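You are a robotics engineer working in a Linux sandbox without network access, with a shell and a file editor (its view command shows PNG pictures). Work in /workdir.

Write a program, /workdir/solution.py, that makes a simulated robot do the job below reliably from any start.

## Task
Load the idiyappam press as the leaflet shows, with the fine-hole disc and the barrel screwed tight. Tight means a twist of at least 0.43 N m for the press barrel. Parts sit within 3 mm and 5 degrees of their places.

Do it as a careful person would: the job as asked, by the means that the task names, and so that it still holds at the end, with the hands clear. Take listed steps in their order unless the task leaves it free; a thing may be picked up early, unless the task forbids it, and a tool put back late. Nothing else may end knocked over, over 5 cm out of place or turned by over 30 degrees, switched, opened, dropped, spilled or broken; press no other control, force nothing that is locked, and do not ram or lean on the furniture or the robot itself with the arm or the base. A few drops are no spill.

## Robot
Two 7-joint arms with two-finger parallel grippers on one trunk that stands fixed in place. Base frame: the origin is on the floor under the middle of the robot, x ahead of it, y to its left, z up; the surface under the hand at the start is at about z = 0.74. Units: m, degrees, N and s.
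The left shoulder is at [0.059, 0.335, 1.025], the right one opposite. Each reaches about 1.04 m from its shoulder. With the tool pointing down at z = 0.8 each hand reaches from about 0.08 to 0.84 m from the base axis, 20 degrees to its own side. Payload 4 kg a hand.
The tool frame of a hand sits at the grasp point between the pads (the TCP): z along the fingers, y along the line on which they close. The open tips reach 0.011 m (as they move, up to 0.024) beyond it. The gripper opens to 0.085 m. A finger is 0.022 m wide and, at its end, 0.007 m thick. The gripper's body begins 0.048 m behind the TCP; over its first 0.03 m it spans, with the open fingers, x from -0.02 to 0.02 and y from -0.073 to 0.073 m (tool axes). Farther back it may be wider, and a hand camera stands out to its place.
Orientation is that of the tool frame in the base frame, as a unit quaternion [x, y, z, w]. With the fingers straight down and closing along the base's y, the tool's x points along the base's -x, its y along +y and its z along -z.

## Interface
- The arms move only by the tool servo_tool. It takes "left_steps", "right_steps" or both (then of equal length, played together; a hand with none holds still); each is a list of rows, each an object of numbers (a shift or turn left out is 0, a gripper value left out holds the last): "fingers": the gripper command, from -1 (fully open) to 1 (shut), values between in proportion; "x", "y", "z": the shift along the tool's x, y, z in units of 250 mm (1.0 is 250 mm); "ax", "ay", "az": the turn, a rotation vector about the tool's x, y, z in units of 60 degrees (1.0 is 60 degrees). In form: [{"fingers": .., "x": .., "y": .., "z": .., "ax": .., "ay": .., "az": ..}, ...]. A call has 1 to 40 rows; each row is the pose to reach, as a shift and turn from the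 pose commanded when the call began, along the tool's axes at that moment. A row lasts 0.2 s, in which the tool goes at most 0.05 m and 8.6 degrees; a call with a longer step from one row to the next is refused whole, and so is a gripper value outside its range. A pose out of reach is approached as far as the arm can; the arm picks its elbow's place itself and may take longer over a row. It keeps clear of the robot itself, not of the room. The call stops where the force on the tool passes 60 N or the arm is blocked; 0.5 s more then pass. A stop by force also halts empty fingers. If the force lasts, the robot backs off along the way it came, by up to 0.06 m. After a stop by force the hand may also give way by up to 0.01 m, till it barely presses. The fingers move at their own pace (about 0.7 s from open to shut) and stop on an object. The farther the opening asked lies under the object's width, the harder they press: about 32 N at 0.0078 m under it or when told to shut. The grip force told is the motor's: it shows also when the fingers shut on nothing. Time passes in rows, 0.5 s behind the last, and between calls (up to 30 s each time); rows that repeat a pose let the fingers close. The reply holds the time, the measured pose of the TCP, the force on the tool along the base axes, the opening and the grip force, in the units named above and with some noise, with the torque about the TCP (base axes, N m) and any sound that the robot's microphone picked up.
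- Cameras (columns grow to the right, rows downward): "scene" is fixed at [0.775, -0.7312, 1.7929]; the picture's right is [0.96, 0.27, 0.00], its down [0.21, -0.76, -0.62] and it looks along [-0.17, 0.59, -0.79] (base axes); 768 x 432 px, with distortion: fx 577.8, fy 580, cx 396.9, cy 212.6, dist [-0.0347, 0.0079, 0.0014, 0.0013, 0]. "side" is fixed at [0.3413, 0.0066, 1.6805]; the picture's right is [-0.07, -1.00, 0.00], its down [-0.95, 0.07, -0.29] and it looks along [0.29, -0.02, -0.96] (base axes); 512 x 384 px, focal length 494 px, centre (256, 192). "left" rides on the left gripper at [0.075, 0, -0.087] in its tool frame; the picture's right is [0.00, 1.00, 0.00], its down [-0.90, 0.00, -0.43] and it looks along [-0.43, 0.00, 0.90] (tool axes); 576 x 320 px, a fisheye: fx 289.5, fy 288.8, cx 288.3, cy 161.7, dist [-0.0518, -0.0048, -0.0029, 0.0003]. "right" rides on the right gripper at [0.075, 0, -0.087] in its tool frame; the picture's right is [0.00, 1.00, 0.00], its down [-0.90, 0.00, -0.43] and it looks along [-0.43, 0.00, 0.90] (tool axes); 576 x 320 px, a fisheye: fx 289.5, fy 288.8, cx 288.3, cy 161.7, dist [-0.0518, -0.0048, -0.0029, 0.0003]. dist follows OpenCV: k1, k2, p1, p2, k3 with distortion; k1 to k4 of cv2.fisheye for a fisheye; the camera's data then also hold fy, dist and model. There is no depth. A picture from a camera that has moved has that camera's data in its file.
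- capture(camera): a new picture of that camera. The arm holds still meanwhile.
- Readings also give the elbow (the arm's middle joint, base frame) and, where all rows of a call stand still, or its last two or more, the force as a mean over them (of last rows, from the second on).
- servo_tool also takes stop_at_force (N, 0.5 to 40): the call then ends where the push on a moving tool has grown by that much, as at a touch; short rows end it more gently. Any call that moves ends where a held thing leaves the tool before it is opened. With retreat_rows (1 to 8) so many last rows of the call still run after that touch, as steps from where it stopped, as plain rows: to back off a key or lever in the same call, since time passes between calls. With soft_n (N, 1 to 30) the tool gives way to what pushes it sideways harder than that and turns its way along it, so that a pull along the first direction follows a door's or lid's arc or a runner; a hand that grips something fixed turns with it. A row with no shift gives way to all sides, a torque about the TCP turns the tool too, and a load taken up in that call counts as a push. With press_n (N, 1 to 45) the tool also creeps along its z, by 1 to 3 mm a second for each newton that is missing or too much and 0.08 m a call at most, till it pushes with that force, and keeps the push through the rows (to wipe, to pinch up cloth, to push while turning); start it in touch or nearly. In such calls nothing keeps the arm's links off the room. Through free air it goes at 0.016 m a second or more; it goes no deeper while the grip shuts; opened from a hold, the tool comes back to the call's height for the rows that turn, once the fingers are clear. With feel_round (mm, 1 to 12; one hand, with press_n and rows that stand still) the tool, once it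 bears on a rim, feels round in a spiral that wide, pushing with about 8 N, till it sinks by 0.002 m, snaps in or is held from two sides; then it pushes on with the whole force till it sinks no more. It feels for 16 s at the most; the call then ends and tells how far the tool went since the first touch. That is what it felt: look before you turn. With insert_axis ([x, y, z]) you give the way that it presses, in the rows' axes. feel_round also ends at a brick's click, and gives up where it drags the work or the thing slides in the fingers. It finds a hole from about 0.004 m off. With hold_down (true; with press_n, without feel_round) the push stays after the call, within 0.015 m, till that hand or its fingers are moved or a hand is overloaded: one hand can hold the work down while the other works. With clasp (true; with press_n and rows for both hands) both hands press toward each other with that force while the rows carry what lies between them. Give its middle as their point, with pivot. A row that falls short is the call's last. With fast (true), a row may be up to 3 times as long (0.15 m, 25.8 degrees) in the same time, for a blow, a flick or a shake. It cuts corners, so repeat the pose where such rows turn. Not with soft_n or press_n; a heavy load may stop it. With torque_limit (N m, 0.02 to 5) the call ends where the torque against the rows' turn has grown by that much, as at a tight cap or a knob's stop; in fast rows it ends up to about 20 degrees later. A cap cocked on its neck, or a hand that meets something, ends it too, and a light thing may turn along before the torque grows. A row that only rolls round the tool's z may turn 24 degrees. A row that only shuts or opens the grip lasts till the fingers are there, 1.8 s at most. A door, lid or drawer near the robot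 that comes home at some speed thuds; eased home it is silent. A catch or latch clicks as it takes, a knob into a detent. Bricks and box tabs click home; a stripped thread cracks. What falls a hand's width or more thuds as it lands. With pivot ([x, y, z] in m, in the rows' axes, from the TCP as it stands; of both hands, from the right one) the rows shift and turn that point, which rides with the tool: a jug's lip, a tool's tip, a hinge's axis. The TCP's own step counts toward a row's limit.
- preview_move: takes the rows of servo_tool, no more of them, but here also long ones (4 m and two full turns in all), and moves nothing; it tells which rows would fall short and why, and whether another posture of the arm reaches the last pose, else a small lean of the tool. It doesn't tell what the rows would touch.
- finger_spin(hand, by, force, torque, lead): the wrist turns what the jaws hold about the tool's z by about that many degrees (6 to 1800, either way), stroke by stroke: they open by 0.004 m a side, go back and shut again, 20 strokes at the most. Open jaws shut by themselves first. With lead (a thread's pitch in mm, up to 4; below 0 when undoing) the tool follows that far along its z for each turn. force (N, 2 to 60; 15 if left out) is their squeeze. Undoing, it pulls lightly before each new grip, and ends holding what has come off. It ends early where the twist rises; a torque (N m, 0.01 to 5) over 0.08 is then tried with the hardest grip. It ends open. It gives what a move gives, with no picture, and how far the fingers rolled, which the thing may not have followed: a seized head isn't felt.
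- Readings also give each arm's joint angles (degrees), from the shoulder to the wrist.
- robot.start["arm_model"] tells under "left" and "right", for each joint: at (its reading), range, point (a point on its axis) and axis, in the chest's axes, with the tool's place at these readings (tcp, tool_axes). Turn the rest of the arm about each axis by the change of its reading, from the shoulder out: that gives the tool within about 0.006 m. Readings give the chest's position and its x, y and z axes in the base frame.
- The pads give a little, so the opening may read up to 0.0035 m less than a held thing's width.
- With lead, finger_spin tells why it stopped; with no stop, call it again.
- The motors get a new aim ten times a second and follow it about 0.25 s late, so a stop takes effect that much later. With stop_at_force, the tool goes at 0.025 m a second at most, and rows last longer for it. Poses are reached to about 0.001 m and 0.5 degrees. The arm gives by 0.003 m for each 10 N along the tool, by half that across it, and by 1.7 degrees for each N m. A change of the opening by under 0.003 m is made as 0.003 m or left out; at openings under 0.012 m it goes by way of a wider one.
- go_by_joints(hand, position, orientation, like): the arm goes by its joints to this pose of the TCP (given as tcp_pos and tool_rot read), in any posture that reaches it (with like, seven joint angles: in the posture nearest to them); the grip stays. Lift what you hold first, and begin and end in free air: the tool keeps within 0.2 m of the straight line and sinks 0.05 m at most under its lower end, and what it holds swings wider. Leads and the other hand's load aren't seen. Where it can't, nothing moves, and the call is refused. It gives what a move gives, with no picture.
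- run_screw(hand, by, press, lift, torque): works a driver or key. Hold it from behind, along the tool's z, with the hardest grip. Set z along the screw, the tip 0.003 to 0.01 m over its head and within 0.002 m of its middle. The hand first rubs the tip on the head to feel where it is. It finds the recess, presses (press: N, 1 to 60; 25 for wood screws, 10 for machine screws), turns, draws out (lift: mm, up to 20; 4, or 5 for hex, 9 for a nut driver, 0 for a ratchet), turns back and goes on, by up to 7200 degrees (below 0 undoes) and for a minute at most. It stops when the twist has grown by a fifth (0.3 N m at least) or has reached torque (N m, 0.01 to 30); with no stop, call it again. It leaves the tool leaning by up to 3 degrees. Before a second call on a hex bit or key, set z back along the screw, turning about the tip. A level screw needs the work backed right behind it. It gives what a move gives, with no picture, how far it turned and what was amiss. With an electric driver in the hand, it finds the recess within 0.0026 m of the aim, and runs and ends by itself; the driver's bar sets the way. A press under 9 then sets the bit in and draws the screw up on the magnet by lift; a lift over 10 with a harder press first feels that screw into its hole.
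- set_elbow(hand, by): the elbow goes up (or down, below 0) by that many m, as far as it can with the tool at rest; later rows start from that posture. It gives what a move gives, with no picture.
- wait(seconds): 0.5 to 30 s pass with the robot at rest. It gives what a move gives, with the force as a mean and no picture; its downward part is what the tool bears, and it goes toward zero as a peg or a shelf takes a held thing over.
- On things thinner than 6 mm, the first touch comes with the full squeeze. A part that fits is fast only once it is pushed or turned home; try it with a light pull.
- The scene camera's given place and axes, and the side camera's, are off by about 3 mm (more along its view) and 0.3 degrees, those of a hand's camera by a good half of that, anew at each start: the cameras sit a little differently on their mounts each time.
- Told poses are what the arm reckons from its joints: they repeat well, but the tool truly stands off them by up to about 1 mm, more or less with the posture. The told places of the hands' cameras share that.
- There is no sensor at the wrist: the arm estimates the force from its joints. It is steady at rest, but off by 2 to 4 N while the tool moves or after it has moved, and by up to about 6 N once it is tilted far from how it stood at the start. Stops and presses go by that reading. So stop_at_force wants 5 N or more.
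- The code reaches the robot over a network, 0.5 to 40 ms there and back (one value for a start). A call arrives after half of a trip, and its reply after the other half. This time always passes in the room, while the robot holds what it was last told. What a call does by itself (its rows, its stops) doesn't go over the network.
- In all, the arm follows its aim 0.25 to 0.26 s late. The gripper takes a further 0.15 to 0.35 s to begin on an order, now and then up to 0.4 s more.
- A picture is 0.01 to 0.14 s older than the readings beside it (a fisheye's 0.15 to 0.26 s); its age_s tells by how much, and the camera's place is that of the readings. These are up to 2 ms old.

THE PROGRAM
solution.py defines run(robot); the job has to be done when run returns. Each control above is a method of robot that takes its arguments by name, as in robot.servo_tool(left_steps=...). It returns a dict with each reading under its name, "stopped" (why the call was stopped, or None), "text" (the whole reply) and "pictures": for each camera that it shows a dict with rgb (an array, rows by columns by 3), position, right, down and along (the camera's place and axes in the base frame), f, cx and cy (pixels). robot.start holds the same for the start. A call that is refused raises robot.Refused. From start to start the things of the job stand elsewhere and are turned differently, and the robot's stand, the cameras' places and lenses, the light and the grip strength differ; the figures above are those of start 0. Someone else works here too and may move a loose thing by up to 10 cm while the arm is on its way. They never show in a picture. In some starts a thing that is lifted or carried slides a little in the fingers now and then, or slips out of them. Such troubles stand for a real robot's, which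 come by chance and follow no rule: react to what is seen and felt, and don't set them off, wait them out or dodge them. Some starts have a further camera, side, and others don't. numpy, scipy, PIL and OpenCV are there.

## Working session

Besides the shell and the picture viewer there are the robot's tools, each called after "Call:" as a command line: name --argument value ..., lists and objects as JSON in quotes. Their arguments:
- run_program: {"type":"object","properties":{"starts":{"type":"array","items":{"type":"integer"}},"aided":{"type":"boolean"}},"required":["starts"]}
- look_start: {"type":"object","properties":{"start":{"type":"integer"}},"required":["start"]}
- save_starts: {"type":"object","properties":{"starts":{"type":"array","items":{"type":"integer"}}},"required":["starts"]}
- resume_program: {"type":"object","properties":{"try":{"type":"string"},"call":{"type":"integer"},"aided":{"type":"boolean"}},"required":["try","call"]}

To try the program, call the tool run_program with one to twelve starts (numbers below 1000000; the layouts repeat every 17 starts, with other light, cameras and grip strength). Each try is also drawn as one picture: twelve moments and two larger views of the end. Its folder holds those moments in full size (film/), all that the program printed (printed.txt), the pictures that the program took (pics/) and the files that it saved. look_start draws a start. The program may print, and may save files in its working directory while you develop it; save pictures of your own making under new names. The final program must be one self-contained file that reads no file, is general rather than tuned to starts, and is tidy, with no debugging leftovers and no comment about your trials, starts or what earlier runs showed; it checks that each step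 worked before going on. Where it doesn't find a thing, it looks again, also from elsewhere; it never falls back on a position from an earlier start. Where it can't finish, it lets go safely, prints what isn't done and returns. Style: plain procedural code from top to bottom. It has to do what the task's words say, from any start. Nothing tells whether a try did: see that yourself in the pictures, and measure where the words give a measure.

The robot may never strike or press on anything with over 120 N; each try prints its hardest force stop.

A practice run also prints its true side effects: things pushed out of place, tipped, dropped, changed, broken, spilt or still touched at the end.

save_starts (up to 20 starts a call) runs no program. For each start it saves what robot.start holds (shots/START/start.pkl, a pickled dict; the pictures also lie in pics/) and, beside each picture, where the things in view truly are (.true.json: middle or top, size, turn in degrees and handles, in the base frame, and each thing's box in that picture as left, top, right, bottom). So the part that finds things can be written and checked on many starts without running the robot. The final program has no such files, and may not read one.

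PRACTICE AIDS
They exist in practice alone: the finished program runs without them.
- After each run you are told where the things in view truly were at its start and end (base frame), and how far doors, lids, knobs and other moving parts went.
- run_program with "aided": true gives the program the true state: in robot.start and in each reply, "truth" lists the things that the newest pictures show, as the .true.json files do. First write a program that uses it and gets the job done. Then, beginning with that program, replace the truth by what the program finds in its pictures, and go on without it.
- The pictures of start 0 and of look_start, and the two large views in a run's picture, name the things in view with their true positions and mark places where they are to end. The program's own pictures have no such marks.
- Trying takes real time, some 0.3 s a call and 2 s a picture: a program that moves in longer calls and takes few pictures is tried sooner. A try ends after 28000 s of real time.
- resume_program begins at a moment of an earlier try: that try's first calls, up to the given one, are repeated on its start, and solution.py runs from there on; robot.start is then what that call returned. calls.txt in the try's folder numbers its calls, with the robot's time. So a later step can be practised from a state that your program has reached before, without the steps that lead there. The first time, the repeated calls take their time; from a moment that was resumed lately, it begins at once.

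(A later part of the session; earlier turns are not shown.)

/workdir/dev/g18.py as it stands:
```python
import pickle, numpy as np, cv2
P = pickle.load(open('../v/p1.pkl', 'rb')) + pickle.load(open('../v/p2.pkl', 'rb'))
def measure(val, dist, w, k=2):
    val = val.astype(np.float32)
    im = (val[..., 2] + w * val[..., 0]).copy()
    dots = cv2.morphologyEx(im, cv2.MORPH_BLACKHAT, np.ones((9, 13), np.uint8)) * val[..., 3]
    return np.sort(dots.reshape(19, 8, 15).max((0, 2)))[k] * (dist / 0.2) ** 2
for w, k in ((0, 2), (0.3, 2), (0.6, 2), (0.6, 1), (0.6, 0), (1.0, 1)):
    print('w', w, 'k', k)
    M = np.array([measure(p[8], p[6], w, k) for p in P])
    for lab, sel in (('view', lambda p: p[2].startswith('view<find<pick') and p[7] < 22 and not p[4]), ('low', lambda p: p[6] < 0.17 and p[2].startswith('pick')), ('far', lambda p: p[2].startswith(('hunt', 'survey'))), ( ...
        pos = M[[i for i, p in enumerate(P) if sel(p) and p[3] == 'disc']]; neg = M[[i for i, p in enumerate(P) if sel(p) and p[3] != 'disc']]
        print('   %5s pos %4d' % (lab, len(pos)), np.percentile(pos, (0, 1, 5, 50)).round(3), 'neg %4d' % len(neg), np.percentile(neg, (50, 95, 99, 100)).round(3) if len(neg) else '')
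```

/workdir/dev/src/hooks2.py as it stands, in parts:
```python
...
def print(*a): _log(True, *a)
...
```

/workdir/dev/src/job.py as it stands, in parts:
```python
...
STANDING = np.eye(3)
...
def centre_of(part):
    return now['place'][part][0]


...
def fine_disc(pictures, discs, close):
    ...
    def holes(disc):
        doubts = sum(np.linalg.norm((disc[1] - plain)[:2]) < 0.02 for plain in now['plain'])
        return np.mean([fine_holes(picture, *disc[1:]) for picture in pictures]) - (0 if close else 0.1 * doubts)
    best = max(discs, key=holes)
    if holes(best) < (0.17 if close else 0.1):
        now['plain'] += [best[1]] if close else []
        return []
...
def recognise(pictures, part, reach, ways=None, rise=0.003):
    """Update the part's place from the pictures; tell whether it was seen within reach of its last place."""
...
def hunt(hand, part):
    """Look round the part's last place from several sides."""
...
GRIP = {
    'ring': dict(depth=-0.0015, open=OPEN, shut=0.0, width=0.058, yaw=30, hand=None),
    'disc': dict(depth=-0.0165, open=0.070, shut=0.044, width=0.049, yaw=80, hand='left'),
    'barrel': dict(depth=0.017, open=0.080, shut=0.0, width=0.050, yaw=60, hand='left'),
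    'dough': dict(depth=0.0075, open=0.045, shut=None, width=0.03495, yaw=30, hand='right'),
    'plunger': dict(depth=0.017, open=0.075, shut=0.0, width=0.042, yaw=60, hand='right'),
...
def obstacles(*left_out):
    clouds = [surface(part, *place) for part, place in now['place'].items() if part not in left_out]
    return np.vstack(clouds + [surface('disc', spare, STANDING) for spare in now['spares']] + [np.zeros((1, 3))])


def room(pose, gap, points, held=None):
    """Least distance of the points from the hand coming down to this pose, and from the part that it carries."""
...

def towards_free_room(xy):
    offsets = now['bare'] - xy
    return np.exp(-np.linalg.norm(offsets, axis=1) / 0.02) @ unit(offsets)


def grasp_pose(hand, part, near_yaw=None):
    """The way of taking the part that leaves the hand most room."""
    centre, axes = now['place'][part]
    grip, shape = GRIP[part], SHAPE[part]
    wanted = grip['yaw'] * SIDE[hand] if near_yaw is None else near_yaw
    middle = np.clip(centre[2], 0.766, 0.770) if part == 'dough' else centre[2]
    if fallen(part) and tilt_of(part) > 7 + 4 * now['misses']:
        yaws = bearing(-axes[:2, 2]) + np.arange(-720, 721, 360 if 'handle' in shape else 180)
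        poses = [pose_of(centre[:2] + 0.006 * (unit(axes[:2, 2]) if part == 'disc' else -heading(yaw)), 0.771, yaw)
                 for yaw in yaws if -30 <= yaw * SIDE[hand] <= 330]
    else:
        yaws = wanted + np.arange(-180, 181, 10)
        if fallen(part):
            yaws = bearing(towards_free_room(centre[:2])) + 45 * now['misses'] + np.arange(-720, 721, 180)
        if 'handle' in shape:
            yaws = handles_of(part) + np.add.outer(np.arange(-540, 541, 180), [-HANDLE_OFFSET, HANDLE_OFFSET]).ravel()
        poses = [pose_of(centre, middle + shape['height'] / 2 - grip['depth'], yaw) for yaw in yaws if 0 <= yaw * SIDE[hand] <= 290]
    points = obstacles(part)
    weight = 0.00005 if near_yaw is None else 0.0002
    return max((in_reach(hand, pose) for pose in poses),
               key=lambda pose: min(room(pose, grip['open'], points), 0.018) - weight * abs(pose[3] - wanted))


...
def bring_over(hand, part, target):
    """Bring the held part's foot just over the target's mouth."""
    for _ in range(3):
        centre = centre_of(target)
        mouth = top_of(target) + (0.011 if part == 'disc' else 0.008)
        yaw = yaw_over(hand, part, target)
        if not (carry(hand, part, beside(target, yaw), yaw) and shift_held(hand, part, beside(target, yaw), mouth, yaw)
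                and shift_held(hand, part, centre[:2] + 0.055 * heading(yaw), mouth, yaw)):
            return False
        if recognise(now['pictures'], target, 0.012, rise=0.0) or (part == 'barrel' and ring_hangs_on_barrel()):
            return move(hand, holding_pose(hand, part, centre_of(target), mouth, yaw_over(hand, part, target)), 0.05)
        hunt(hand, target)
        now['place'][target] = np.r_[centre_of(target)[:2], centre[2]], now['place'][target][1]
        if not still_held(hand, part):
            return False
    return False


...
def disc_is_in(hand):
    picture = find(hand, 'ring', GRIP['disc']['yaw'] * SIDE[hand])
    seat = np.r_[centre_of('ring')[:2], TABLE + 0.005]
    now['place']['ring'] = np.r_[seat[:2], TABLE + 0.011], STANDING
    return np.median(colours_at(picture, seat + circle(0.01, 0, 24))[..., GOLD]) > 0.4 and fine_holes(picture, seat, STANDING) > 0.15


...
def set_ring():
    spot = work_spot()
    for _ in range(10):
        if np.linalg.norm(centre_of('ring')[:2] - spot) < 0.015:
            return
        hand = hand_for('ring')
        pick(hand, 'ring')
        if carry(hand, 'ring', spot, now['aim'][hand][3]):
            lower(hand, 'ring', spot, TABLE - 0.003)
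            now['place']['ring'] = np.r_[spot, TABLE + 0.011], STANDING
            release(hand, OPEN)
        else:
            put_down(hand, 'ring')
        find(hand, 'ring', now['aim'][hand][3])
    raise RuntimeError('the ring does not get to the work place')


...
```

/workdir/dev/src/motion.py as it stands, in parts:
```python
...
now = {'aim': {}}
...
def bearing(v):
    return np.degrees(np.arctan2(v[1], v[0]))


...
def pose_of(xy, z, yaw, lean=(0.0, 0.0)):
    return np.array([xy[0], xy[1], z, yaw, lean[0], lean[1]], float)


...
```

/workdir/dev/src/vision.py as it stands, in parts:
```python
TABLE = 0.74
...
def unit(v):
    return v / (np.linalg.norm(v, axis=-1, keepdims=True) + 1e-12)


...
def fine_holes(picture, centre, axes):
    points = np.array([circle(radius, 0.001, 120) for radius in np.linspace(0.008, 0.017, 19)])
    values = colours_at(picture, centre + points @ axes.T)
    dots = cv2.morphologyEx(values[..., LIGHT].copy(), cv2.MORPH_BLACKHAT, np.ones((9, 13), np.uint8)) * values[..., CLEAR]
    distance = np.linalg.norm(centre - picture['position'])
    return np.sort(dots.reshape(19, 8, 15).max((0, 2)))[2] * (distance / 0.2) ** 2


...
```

```bash
cd /workdir/dev; cat >> g18.py <<'E'
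print('----')
M = np.array([measure(p[8], p[6], 0) for p in P])
for lo, hi in ((0, 0.18), (0.18, 0.24), (0.24, 0.28), (0.28, 0.34), (0.34, 0.4), (0.4, 1)):
    sel = lambda p: lo < p[6] <= hi and not p[4]
    pos = M[[i for i, p in enumerate(P) if sel(p) and p[3] == 'disc']]; neg = M[[i for i, p in enumerate(P) if sel(p) and p[3] != 'disc']]
    print(lo, hi, 'pos %4d' % len(pos), np.percentile(pos, (0, 1, 5, 50)).round(3), 'neg %4d' % len(neg), np.percentile(neg, (50, 95, 99, 100)).round(3))
print([round(p[6], 3) for p in P if p[2].startswith('view<find<pick') and p[3] == 'disc'][:20])
E
python g18.py | sed -n '/----/,$p'; cd ../runs/056_start199; grep -E "SEEN .* ring|LOST|call [0-9]+ (hunt left ring)" full.txt | cut -c1-170 | tail -28
```

```text
----
0 0.18 pos  131 [0.12  0.147 0.205 0.28 ] neg  130 [0.02  0.034 0.047 0.059]
0.18 0.24 pos  139 [0.168 0.193 0.237 0.366] neg  184 [0.039 0.083 0.139 0.271]
0.24 0.28 pos   22 [0.135 0.141 0.165 0.32 ] neg  400 [0.051 0.105 0.131 0.214]
0.28 0.34 pos  160 [0.123 0.125 0.146 0.305] neg  455 [0.075 0.161 0.196 0.295]
0.34 0.4 pos  308 [0.089 0.091 0.109 0.233] neg  765 [0.095 0.19  0.223 0.246]
0.4 1 pos  321 [0.08  0.101 0.126 0.277] neg  828 [0.138 0.243 0.293 0.366]
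[np.float64(0.337), np.float64(0.22), np.float64(0.297), np.float64(0.303), np.float64(0.221), np.float64(0.22), np.float64(0.296), np.float64(0.223), np.float64(0.219), np.float64(0.284), np.float64(0.219), np.float64(0.296), np.float64(0.224), np.float64(0.219), np.float64(0.279), np.float64(0.218), np.float64(0.225), np.float64(0.307), np.float64(0.219), np.float64(0.22)]
SEEN 32 ring 0.008 [ 0.3972 -0.0281  0.7489] err [ 0.2  0.9 -2.1] foot err [0.2 0.9] yaw err -0.0 tilt 0.0/0 m 0.95 pick<set_ring<check_cameras
SEEN 37 ring 0.015 [ 0.4506 -0.0002  0.7466] err [ 0.6  0.8 -4.4] foot err [0.6 0.8] yaw err -0.0 tilt 0.0/0 m 0.97 find<set_ring<check_cameras
LOST 42 disc gap 0.0423 {'centre': [0.567, 0.182, 0.755], 'tilt': 7}
UNSEEN 78 ring 0.012 [ 0.4506 -0.0002  0.7466] err [ 0.6  0.8 -4.4] foot err [0.6 0.8] yaw err -0.0 tilt 0.0/0 m 0.42 bring_over<insert<load<load_disc
 328.6 call 272 hunt left ring from bring_over<insert<load<load_disc
SEEN 80 ring 0.14 [0.4507 0.     0.7439] err [ 0.7  1.  -7.1] foot err [0.7 1. ] yaw err -0.0 tilt 0.0/0 m 0.99 hunt<bring_over<insert<load
LOST 85 disc gap 0.0417 {'centre': [0.331, 0.109, 0.744], 'tilt': 3}
UNSEEN 101 ring 0.012 [0.4507 0.     0.7466] err [ 0.7  1.  -4.4] foot err [0.7 1. ] yaw err -0.0 tilt 0.0/0 m 0.57 bring_over<insert<load<load_disc
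 382.8 call 327 hunt left ring from bring_over<insert<load<load_disc
SEEN 103 ring 0.14 [0.451  0.0003 0.7442] err [ 1.   1.3 -6.8] foot err [1.  1.3] yaw err -0.0 tilt 0.0/0 m 0.99 hunt<bring_over<insert<load
LOST 104 disc gap 0.0423 {'centre': [0.444, 0.058, 0.741], 'tilt': 0}
UNSEEN 122 ring 0.012 [0.451  0.0003 0.7466] err [ 41.  -19.7  -4.4] foot err [ 41.  -19.7] yaw err -0.0 tilt 0.0/0 m 0.01 bring_over<insert<load<load_disc
 466.6 call 403 hunt left ring from bring_over<insert<load<load_disc
SEEN 124 ring 0.14 [0.4095 0.0216 0.7474] err [-0.5  1.6 -3.6] foot err [-0.5  1.6] yaw err -0.0 tilt 0.0/0 m 0.91 hunt<bring_over<insert<load
LOST 125 disc gap 0.0447 {'centre': [0.465, 0.032, 0.741], 'tilt': 0}
LOST 131 disc gap 0.0444 {'centre': [0.464, 0.032, 0.741], 'tilt': 0}
LOST 136 disc gap 0.0471 {'centre': [0.478, 0.033, 0.741], 'tilt': 0}
UNSEEN 151 ring 0.012 [0.4095 0.0216 0.7466] err [-28.5 -28.4  -4.4] foot err [-28.5 -28.4] yaw err -0.0 tilt 0.0/0 m -0.01 bring_over<insert<load<load_disc
 592.8 call 511 hunt left ring from bring_over<insert<load<load_disc
SEEN 153 ring 0.14 [0.4385 0.0507 0.7457] err [ 1.5  0.7 -5.3] foot err [1.5 0.7] yaw err -0.0 tilt 0.0/0 m 1.00 hunt<bring_over<insert<load
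LOST 154 disc gap 0.042 {'centre': [0.499, 0.057, 0.747], 'tilt': 14}
SEEN 155 ring 0.015 [0.4358 0.0502 0.7486] err [-1.2  0.2 -2.4] foot err [-1.2  0.2] yaw err -0.0 tilt 0.0/0 m 0.96 find<disc_is_in<load<load_disc
SEEN 174 ring 0.012 [0.4364 0.0489 0.751 ] err [-0.6 -1.1  0. ] foot err [-0.6 -1.1] yaw err -0.0 tilt 0.0/0 m 1.00 bring_over<insert<load<load_disc
SEEN 175 ring 0.015 [0.4364 0.0498 0.7494] err [-1.6  0.8 -1.6] foot err [-1.6  0.8] yaw err -0.0 tilt 0.0/0 m 1.00 find<disc_is_in<load<load_disc
SEEN 176 ring 0.015 [0.4369 0.0494 0.7485] err [-1.1  0.4 -2.5] foot err [-1.1  0.4] yaw err -0.0 tilt 0.0/0 m 1.00 find<pick<set_ring<load_disc
SEEN 177 ring 0.008 [0.4365 0.0496 0.7514] err [-1.5  0.6  0.4] foot err [-1.5  0.6] yaw err -0.0 tilt 0.0/0 m 0.99 pick<set_ring<load_disc
SEEN 182 ring 0.015 [0.4517 0.0019 0.7474] err [ 0.7  0.9 -3.6] foot err [0.7 0.9] yaw err -0.0 tilt 0.0/0 m 0.99 find<set_ring<load_disc
SEEN 200 ring 0.012 [0.4506 0.0009 0.7474] err [-0.4 -0.1 -3.6] foot err [-0.4 -0.1] yaw err -0.0 tilt 0.0/0 m 0.99 bring_over<insert<load<load_barrel
```

```bash
cd /workdir/dev; python - <<'E'
s=open('/workdir/dev/src/job.py').read()
def rep(a,b):
    global s
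    assert s.count(a)==1, a
    s=s.replace(a,b)
rep("""        doubts = sum(np.linalg.norm((disc[1] - plain)[:2]) < 0.02 for plain in now['plain'])
        return np.mean([fine_holes(picture, *disc[1:]) for picture in pictures]) - (0 if close else 0.1 * doubts)
    best = max(discs, key=holes)
    if holes(best) < (0.17 if close else 0.1):
""","""        amounts = [fine_holes(picture, *disc[1:]) for picture in pictures]
        doubts = sum(np.linalg.norm((disc[1] - plain)[:2]) < 0.02 for plain in now['plain'])
        return min(amounts) if close else np.mean(amounts) - 0.1 * doubts
    best = max(discs, key=holes)
    if holes(best) < (0.11 if close else 0.09):
""")
rep("fine_holes(picture, seat, STANDING) > 0.15","fine_holes(picture, seat, STANDING) > 0.12")
rep("""        if np.linalg.norm(centre_of('ring')[:2] - spot) < 0.015:
            return
""","""        if np.linalg.norm(centre_of('ring')[:2] - spot) < 0.015:
            centre_of('ring')[2] = TABLE + 0.011
            return
""")
rep("""def towards_free_room(xy):
    offsets = now['bare'] - xy
    return np.exp(-np.linalg.norm(offsets, axis=1) / 0.02) @ unit(offsets)
""","""def pinch_yaw(xy):
    \"\"\"A heading at which the fingers get down beside a disc that lies flat: along a tray's edge and clear of the parts.\"\"\"
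    offsets, points = now['bare'] - xy, obstacles('disc')
    free = bearing(np.exp(-np.linalg.norm(offsets, axis=1) / 0.02) @ unit(offsets))
    yaws = free + 45 * now['misses'] + np.array([0, 20, -20, 40, -40, 60, -60, 90])
    return max(yaws, key=lambda yaw: min(room(pose_of(xy, 0.76, yaw), GRIP['disc']['open'], points), 0.003))
""")
rep("yaws = bearing(towards_free_room(centre[:2])) + 45 * now['misses'] + np.arange(-720, 721, 180)","yaws = pinch_yaw(centre[:2]) + np.arange(-1080, 1081, 180)")
rep("""        hunt(hand, target)
        now['place'][target] = np.r_[centre_of(target)[:2], centre[2]], now['place'][target][1]
""","""        if not recognise(now['pictures'], target, 0.07, rise=0.0):
            hunt(hand, target)
        centre_of(target)[2] = centre[2]
""")
open('/workdir/dev/src/job.py','w').write(s)
E
grep -n "def bring_over" -A20 src/job.py; cd ../runs/056_start199; grep -E "SEEN .* disc|LOST|call [0-9]+ (pinch|put_down)|fingers<pinch|touch_down<pinch" full.txt | sed -n 8,75p | sed -e 's/E \[.*//' -e 's/foot err.*tilt/tilt/' -e 's/<close_on<pick//' -e 's/<load<load_disc//' | cut -c1-150 | awk '!/touch_down/ || ++n%2==0'
```

```text
575:def bring_over(hand, part, target):
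576-    """Bring the held part's foot just over the target's mouth."""
577-    for _ in range(3):
578-        centre = centre_of(target)
579-        mouth = top_of(target) + (0.011 if part == 'disc' else 0.008)
580-        yaw = yaw_over(hand, part, target)
581-        if not (carry(hand, part, beside(target, yaw), yaw) and shift_held(hand, part, beside(target, yaw), mouth, yaw)
582-                and shift_held(hand, part, centre[:2] + 0.055 * heading(yaw), mouth, yaw)):
583-            return False
584-        if recognise(now['pictures'], target, 0.012, rise=0.0) or (part == 'barrel' and ring_hangs_on_barrel()):
585-            return move(hand, holding_pose(hand, part, centre_of(target), mouth, yaw_over(hand, part, target)), 0.05)
586-        if not recognise(now['pictures'], target, 0.07, rise=0.0):
587-            hunt(hand, target)
588-        centre_of(target)[2] = centre[2]
589-        if not still_held(hand, part):
590-            return False
591-    return False
592-
593-
594-def foot_seen_below(hand, part, z):
595-    """Whether the held part has slid in the fingers so that its foot is below z after all."""
SEEN 46 disc 0.008 [0.5664 0.1818 0.7543] err [-0.6 -0.2 -0.7] tilt 6.3/7 m 1.00 pick
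SEEN 48 disc 0.14 [0.5586 0.1837 0.7501] err [0.6 0.7 0.1] tilt 6.5/11 m 1.00 hunt<pick
SEEN 49 disc 0.015 [0.5579 0.1833 0.7491] err [-0.1  0.3 -0.9] tilt 6.5/11 m 1.00 find<pick
SEEN 50 disc 0.008 [0.5577 0.1834 0.75  ] err [-0.3  0.4  0. ] tilt 9.1/11 m 1.00 pick
 203.6 call 164 pinch_up_disc left from close_on<pick
   205.2 L fingers<pinch_up_disc [0.5577 0.1834 0.7848] [32.5  0.   0. ] err [-0.4  0.3  0.2] [-0.1  0.1  0.1] gap 0.0564 0.0 F [1.8, 0.1, 0.4] Mz -0.
   210.9 L touch_down<pinch_up_disc [0.5577 0.1834 0.757 ] [32.5  0.   0. ] err [-0.1  0.1 13.4] [-0.1 -0.1  0.2] gap 0.0564 0.1 F [0.8, 0.5, 1.0] Mz 
   213.4 L fingers<pinch_up_disc [0.5576 0.1835 0.7714] [32.4 -0.1  0.2] err [0.  0.8 1.4] [0.1 0.1 0.1] gap 0.0447 1.5 F [-0.1, 0.8, 2.4] Mz -0.13 
SEEN 52 disc 0.14 [0.5577 0.1828 0.753 ] err [-1.3 -0.2  3. ] tilt 9.0/11 m 1.00 hunt<pick
SEEN 53 disc 0.015 [0.5583 0.1829 0.7508] err [-0.7 -0.1  0.8] tilt 9.0/11 m 1.00 find<pick
SEEN 54 disc 0.008 [0.5579 0.183  0.7515] err [-1.1  0.   1.5] tilt 9.6/11 m 1.00 pick
 228.5 call 184 pinch_up_disc left from close_on<pick
   230.1 L fingers<pinch_up_disc [0.5579 0.183  0.7865] [77.6  0.   0. ] err [ 1.1  0.8 -0.2] [ 0.3 -0.2  0. ] gap 0.0567 0.1 F [0.7, 0.8, -0.4] Mz -0
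   235.4 L touch_down<pinch_up_disc [0.5579 0.183  0.757 ] [77.6  0.   0. ] err [ 1.7  0.5 18.5] [0.3 0.3 0.1] gap 0.0567 0.1 F [0.8, 0.5, 1.2] Mz 0.0
   238.0 L fingers<pinch_up_disc [0.5596 0.1835 0.7765] [77.9  0.3  0.1] err [0.7 0.1 0.8] [ 0.   0.2 -0.1] gap 0.0447 1.1 F [2.3, 0.4, 2.8] Mz -0.07 
SEEN 56 disc 0.14 [0.5588 0.1838 0.7495] err [-0.2  0.8 -0.5] tilt 6.6/11 m 1.00 hunt<pick
SEEN 57 disc 0.015 [0.5577 0.1831 0.7486] err [-1.3  0.1 -1.4] tilt 6.6/11 m 1.00 find<pick
SEEN 58 disc 0.008 [0.5576 0.1831 0.7498] err [-1.4  0.1 -0.2] tilt 8.9/11 m 1.00 pick
 254.1 call 204 pinch_up_disc left from close_on<pick
   255.6 L fingers<pinch_up_disc [0.5576 0.1831 0.7846] [122.6   0.    0. ] err [-0.5  0.3 -1. ] [-0.2 -0.3  0.2] gap 0.0561 0.1 F [1.8, 0.4, 1.0] Mz 
   261.2 L touch_down<pinch_up_disc [0.5576 0.1831 0.757 ] [122.6   0.    0. ] err [-0.4  0.3 13.4] [-0.2 -0.4  0.1] gap 0.0561 0.5 F [2.0, 0.0, 1.6] 
   263.6 L fingers<pinch_up_disc [0.5572 0.1834 0.7714] [122.4  -0.4   0.1] err [ 0.2 -0.6  1.3] [0. 0. 0.] gap 0.0441 0.6 F [1.0, -0.7, 1.9] Mz -0.2 
SEEN 60 disc 0.14 [0.5604 0.184  0.7475] err [ 0.4  1.  -2.5] tilt 6.2/10 m 1.00 hunt<pick
SEEN 61 disc 0.015 [0.559  0.1827 0.7492] err [-1.  -0.3 -0.8] tilt 6.2/10 m 1.00 find<pick
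SEEN 62 disc 0.008 [0.559  0.1828 0.7506] err [-1.  -0.2  0.6] tilt 7.0/10 m 0.96 pick
 283.5 call 227 put_down left disc from pick
SEEN 68 disc 0.14 [0.5098 0.2194 0.745 ] err [-0.2 -0.6  4. ] tilt 9.1/0 m 1.00 hunt<pick
SEEN 69 disc 0.015 [0.5087 0.22   0.7376] err [-1.3 -0.  -3.4] tilt 9.1/0 m 1.00 find<pick
SEEN 70 disc 0.008 [0.5085 0.2199 0.7401] err [-1.5 -0.1 -0.9] tilt 1.3/0 m 1.00 pick
 310.0 call 252 pinch_up_disc left from close_on<pick
   311.5 L fingers<pinch_up_disc [0.5085 0.2199 0.7717] [138.   0.   0.] err [ 0.   0.8 -0.1] [ 0.  -0.2  0.2] gap 0.0564 0.1 F [2.0, 0.8, 1.7] Mz -0.
   317.9 L fingers<pinch_up_disc [0.5085 0.2199 0.7605] [138.   0.   0.] err [0.7 1.3 0.7] [ 0.  0. -0.] gap 0.0483 23.5 F [3.5, -0.8, 6.0] Mz -0.11 
LOST 85 disc gap 0.0417 {'centre': [0.331, 0.109, 0.744], 'tilt': 3}
 341.2 call 287 put_down left disc from load<load_disc
UNSEEN 87 disc 0.14 [0.4676 0.0845 0.744 ] err [137.6 -25.5   3. ] tilt 0.0/0 m -0.00 hunt
UNSEEN 88 disc 0.2 [0.4676 0.0845 0.744 ] err [137.6 -25.5   3. ] tilt 0.0/0 m 0.00 hunt
UNSEEN 89 disc 0.3 [0.4676 0.0845 0.744 ] err [137.6 -25.5   3. ] tilt 0.0/0 m -0.00 hunt
UNSEEN 90 disc 0.4 [0.4676 0.0845 0.744 ] err [137.6 -25.5   3. ] tilt 0.0/0 m -0.00 hunt
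SEEN 91 disc 0.4 [0.3302 0.1101 0.7409] err [ 0.2  0.1 -0.1] tilt 5.3/0 m 0.89 hunt
SEEN 92 disc 0.015 [0.3299 0.1102 0.7366] err [-0.1  0.2 -4.4] tilt 5.3/0 m 1.00 find<pick
SEEN 93 disc 0.008 [0.3298 0.1097 0.7412] err [-0.2 -0.3  0.2] tilt 1.0/0 m 1.00 pick
 363.9 call 307 pinch_up_disc left from close_on<pick
   365.5 L fingers<pinch_up_disc [0.3298 0.1097 0.7726] [11.5  0.   0. ] err [-0.5 -0.2  0.4] [-0.1  0.  -0.1] gap 0.0555 0.0 F [0.4, 0.6, 1.0] Mz -0.
   369.1 L touch_down<pinch_up_disc [0.3298 0.1097 0.757 ] [11.5  0.   0. ] err [0.4 0.3 2.8] [-0.1  0.  -0.1] gap 0.0561 0.2 F [-0.1, -0.2, 2.1] Mz -
   372.9 L fingers<pinch_up_disc [0.3303 0.1097 0.7608] [11.4  0.  -0.1] err [-0.2 -0.2  0.8] [0.  0.1 0.1] gap 0.0489 19.4 F [-0.4, 0.4, 4.2] Mz -0.1
LOST 104 disc gap 0.0423 {'centre': [0.444, 0.058, 0.741], 'tilt': 0}
 391.4 call 335 put_down left disc from load<load_disc
SEEN 106 disc 0.14 [0.4446 0.0578 0.7427] err [ 0.6 -0.2  1.7] tilt 7.8/0 m 1.00 hunt
SEEN 107 disc 0.015 [0.4451 0.0572 0.741 ] err [ 1.1 -0.8 -0. ] tilt 7.8/0 m 1.00 find<pick
SEEN 108 disc 0.008 [0.4444 0.058  0.7401] err [ 0.4 -0.  -0.9] tilt 0.9/0 m 1.00 pick
 405.1 call 349 pinch_up_disc left from close_on<pick
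   406.6 L fingers<pinch_up_disc [0.4433 0.0599 0.7687] [11.8 -0.1  0.7] err [0.  0.3 0.1] [ 0.  -0.1 -0.1] gap 0.0591 1.8 F [2.6, -1.3, 4.4] Mz -0.07
   408.7 L touch_down<pinch_up_disc [0.4444 0.058  0.757 ] [11.8  0.   0. ] err [-1.1 -3.4 10.5] [-0.5  0.2 -0.1] gap 0.0591 0.9 F [-0.3, 1.4, 1.8] Mz
SEEN 110 disc 0.14 [0.4472 0.0658 0.7397] err [ 0.2 -0.2 -1.3] tilt 5.3/0 m 0.94 hunt<pick
SEEN 111 disc 0.015 [0.4445 0.0655 0.7358] err [-2.5 -0.5 -5.2] tilt 5.3/0 m 0.97 find<pick
SEEN 112 disc 0.008 [0.4451 0.0664 0.7399] err [-1.9 -1.6 -1.1] tilt 3.1/0 m 0.76 pick
 431.4 call 370 pinch_up_disc left from close_on<pick
   432.9 L fingers<pinch_up_disc [0.4451 0.0664 0.7722] [10.1  0.   0. ] err [-0.5 -0.1 -0.2] [-0.1  0.1  0.4] gap 0.0564 0.2 F [0.5, -0.2, 0.4] Mz -0
   434.7 L touch_down<pinch_up_disc [0.4451 0.0664 0.757 ] [10.1  0.   0. ] err [ 0.2  0.  13.6] [-0.1 -0.1 -0. ] gap 0.0564 0.5 F [0.1, 0.6, 1.6] Mz 
SEEN 114 disc 0.14 [0.4458 0.0679 0.7448] err [-1.2 -0.1  3.8] tilt 8.5/0 m 1.00 hunt<pick
SEEN 115 disc 0.015 [0.4462 0.068  0.7407] err [-0.8 -0.  -0.3] tilt 8.5/0 m 1.00 find<pick
```

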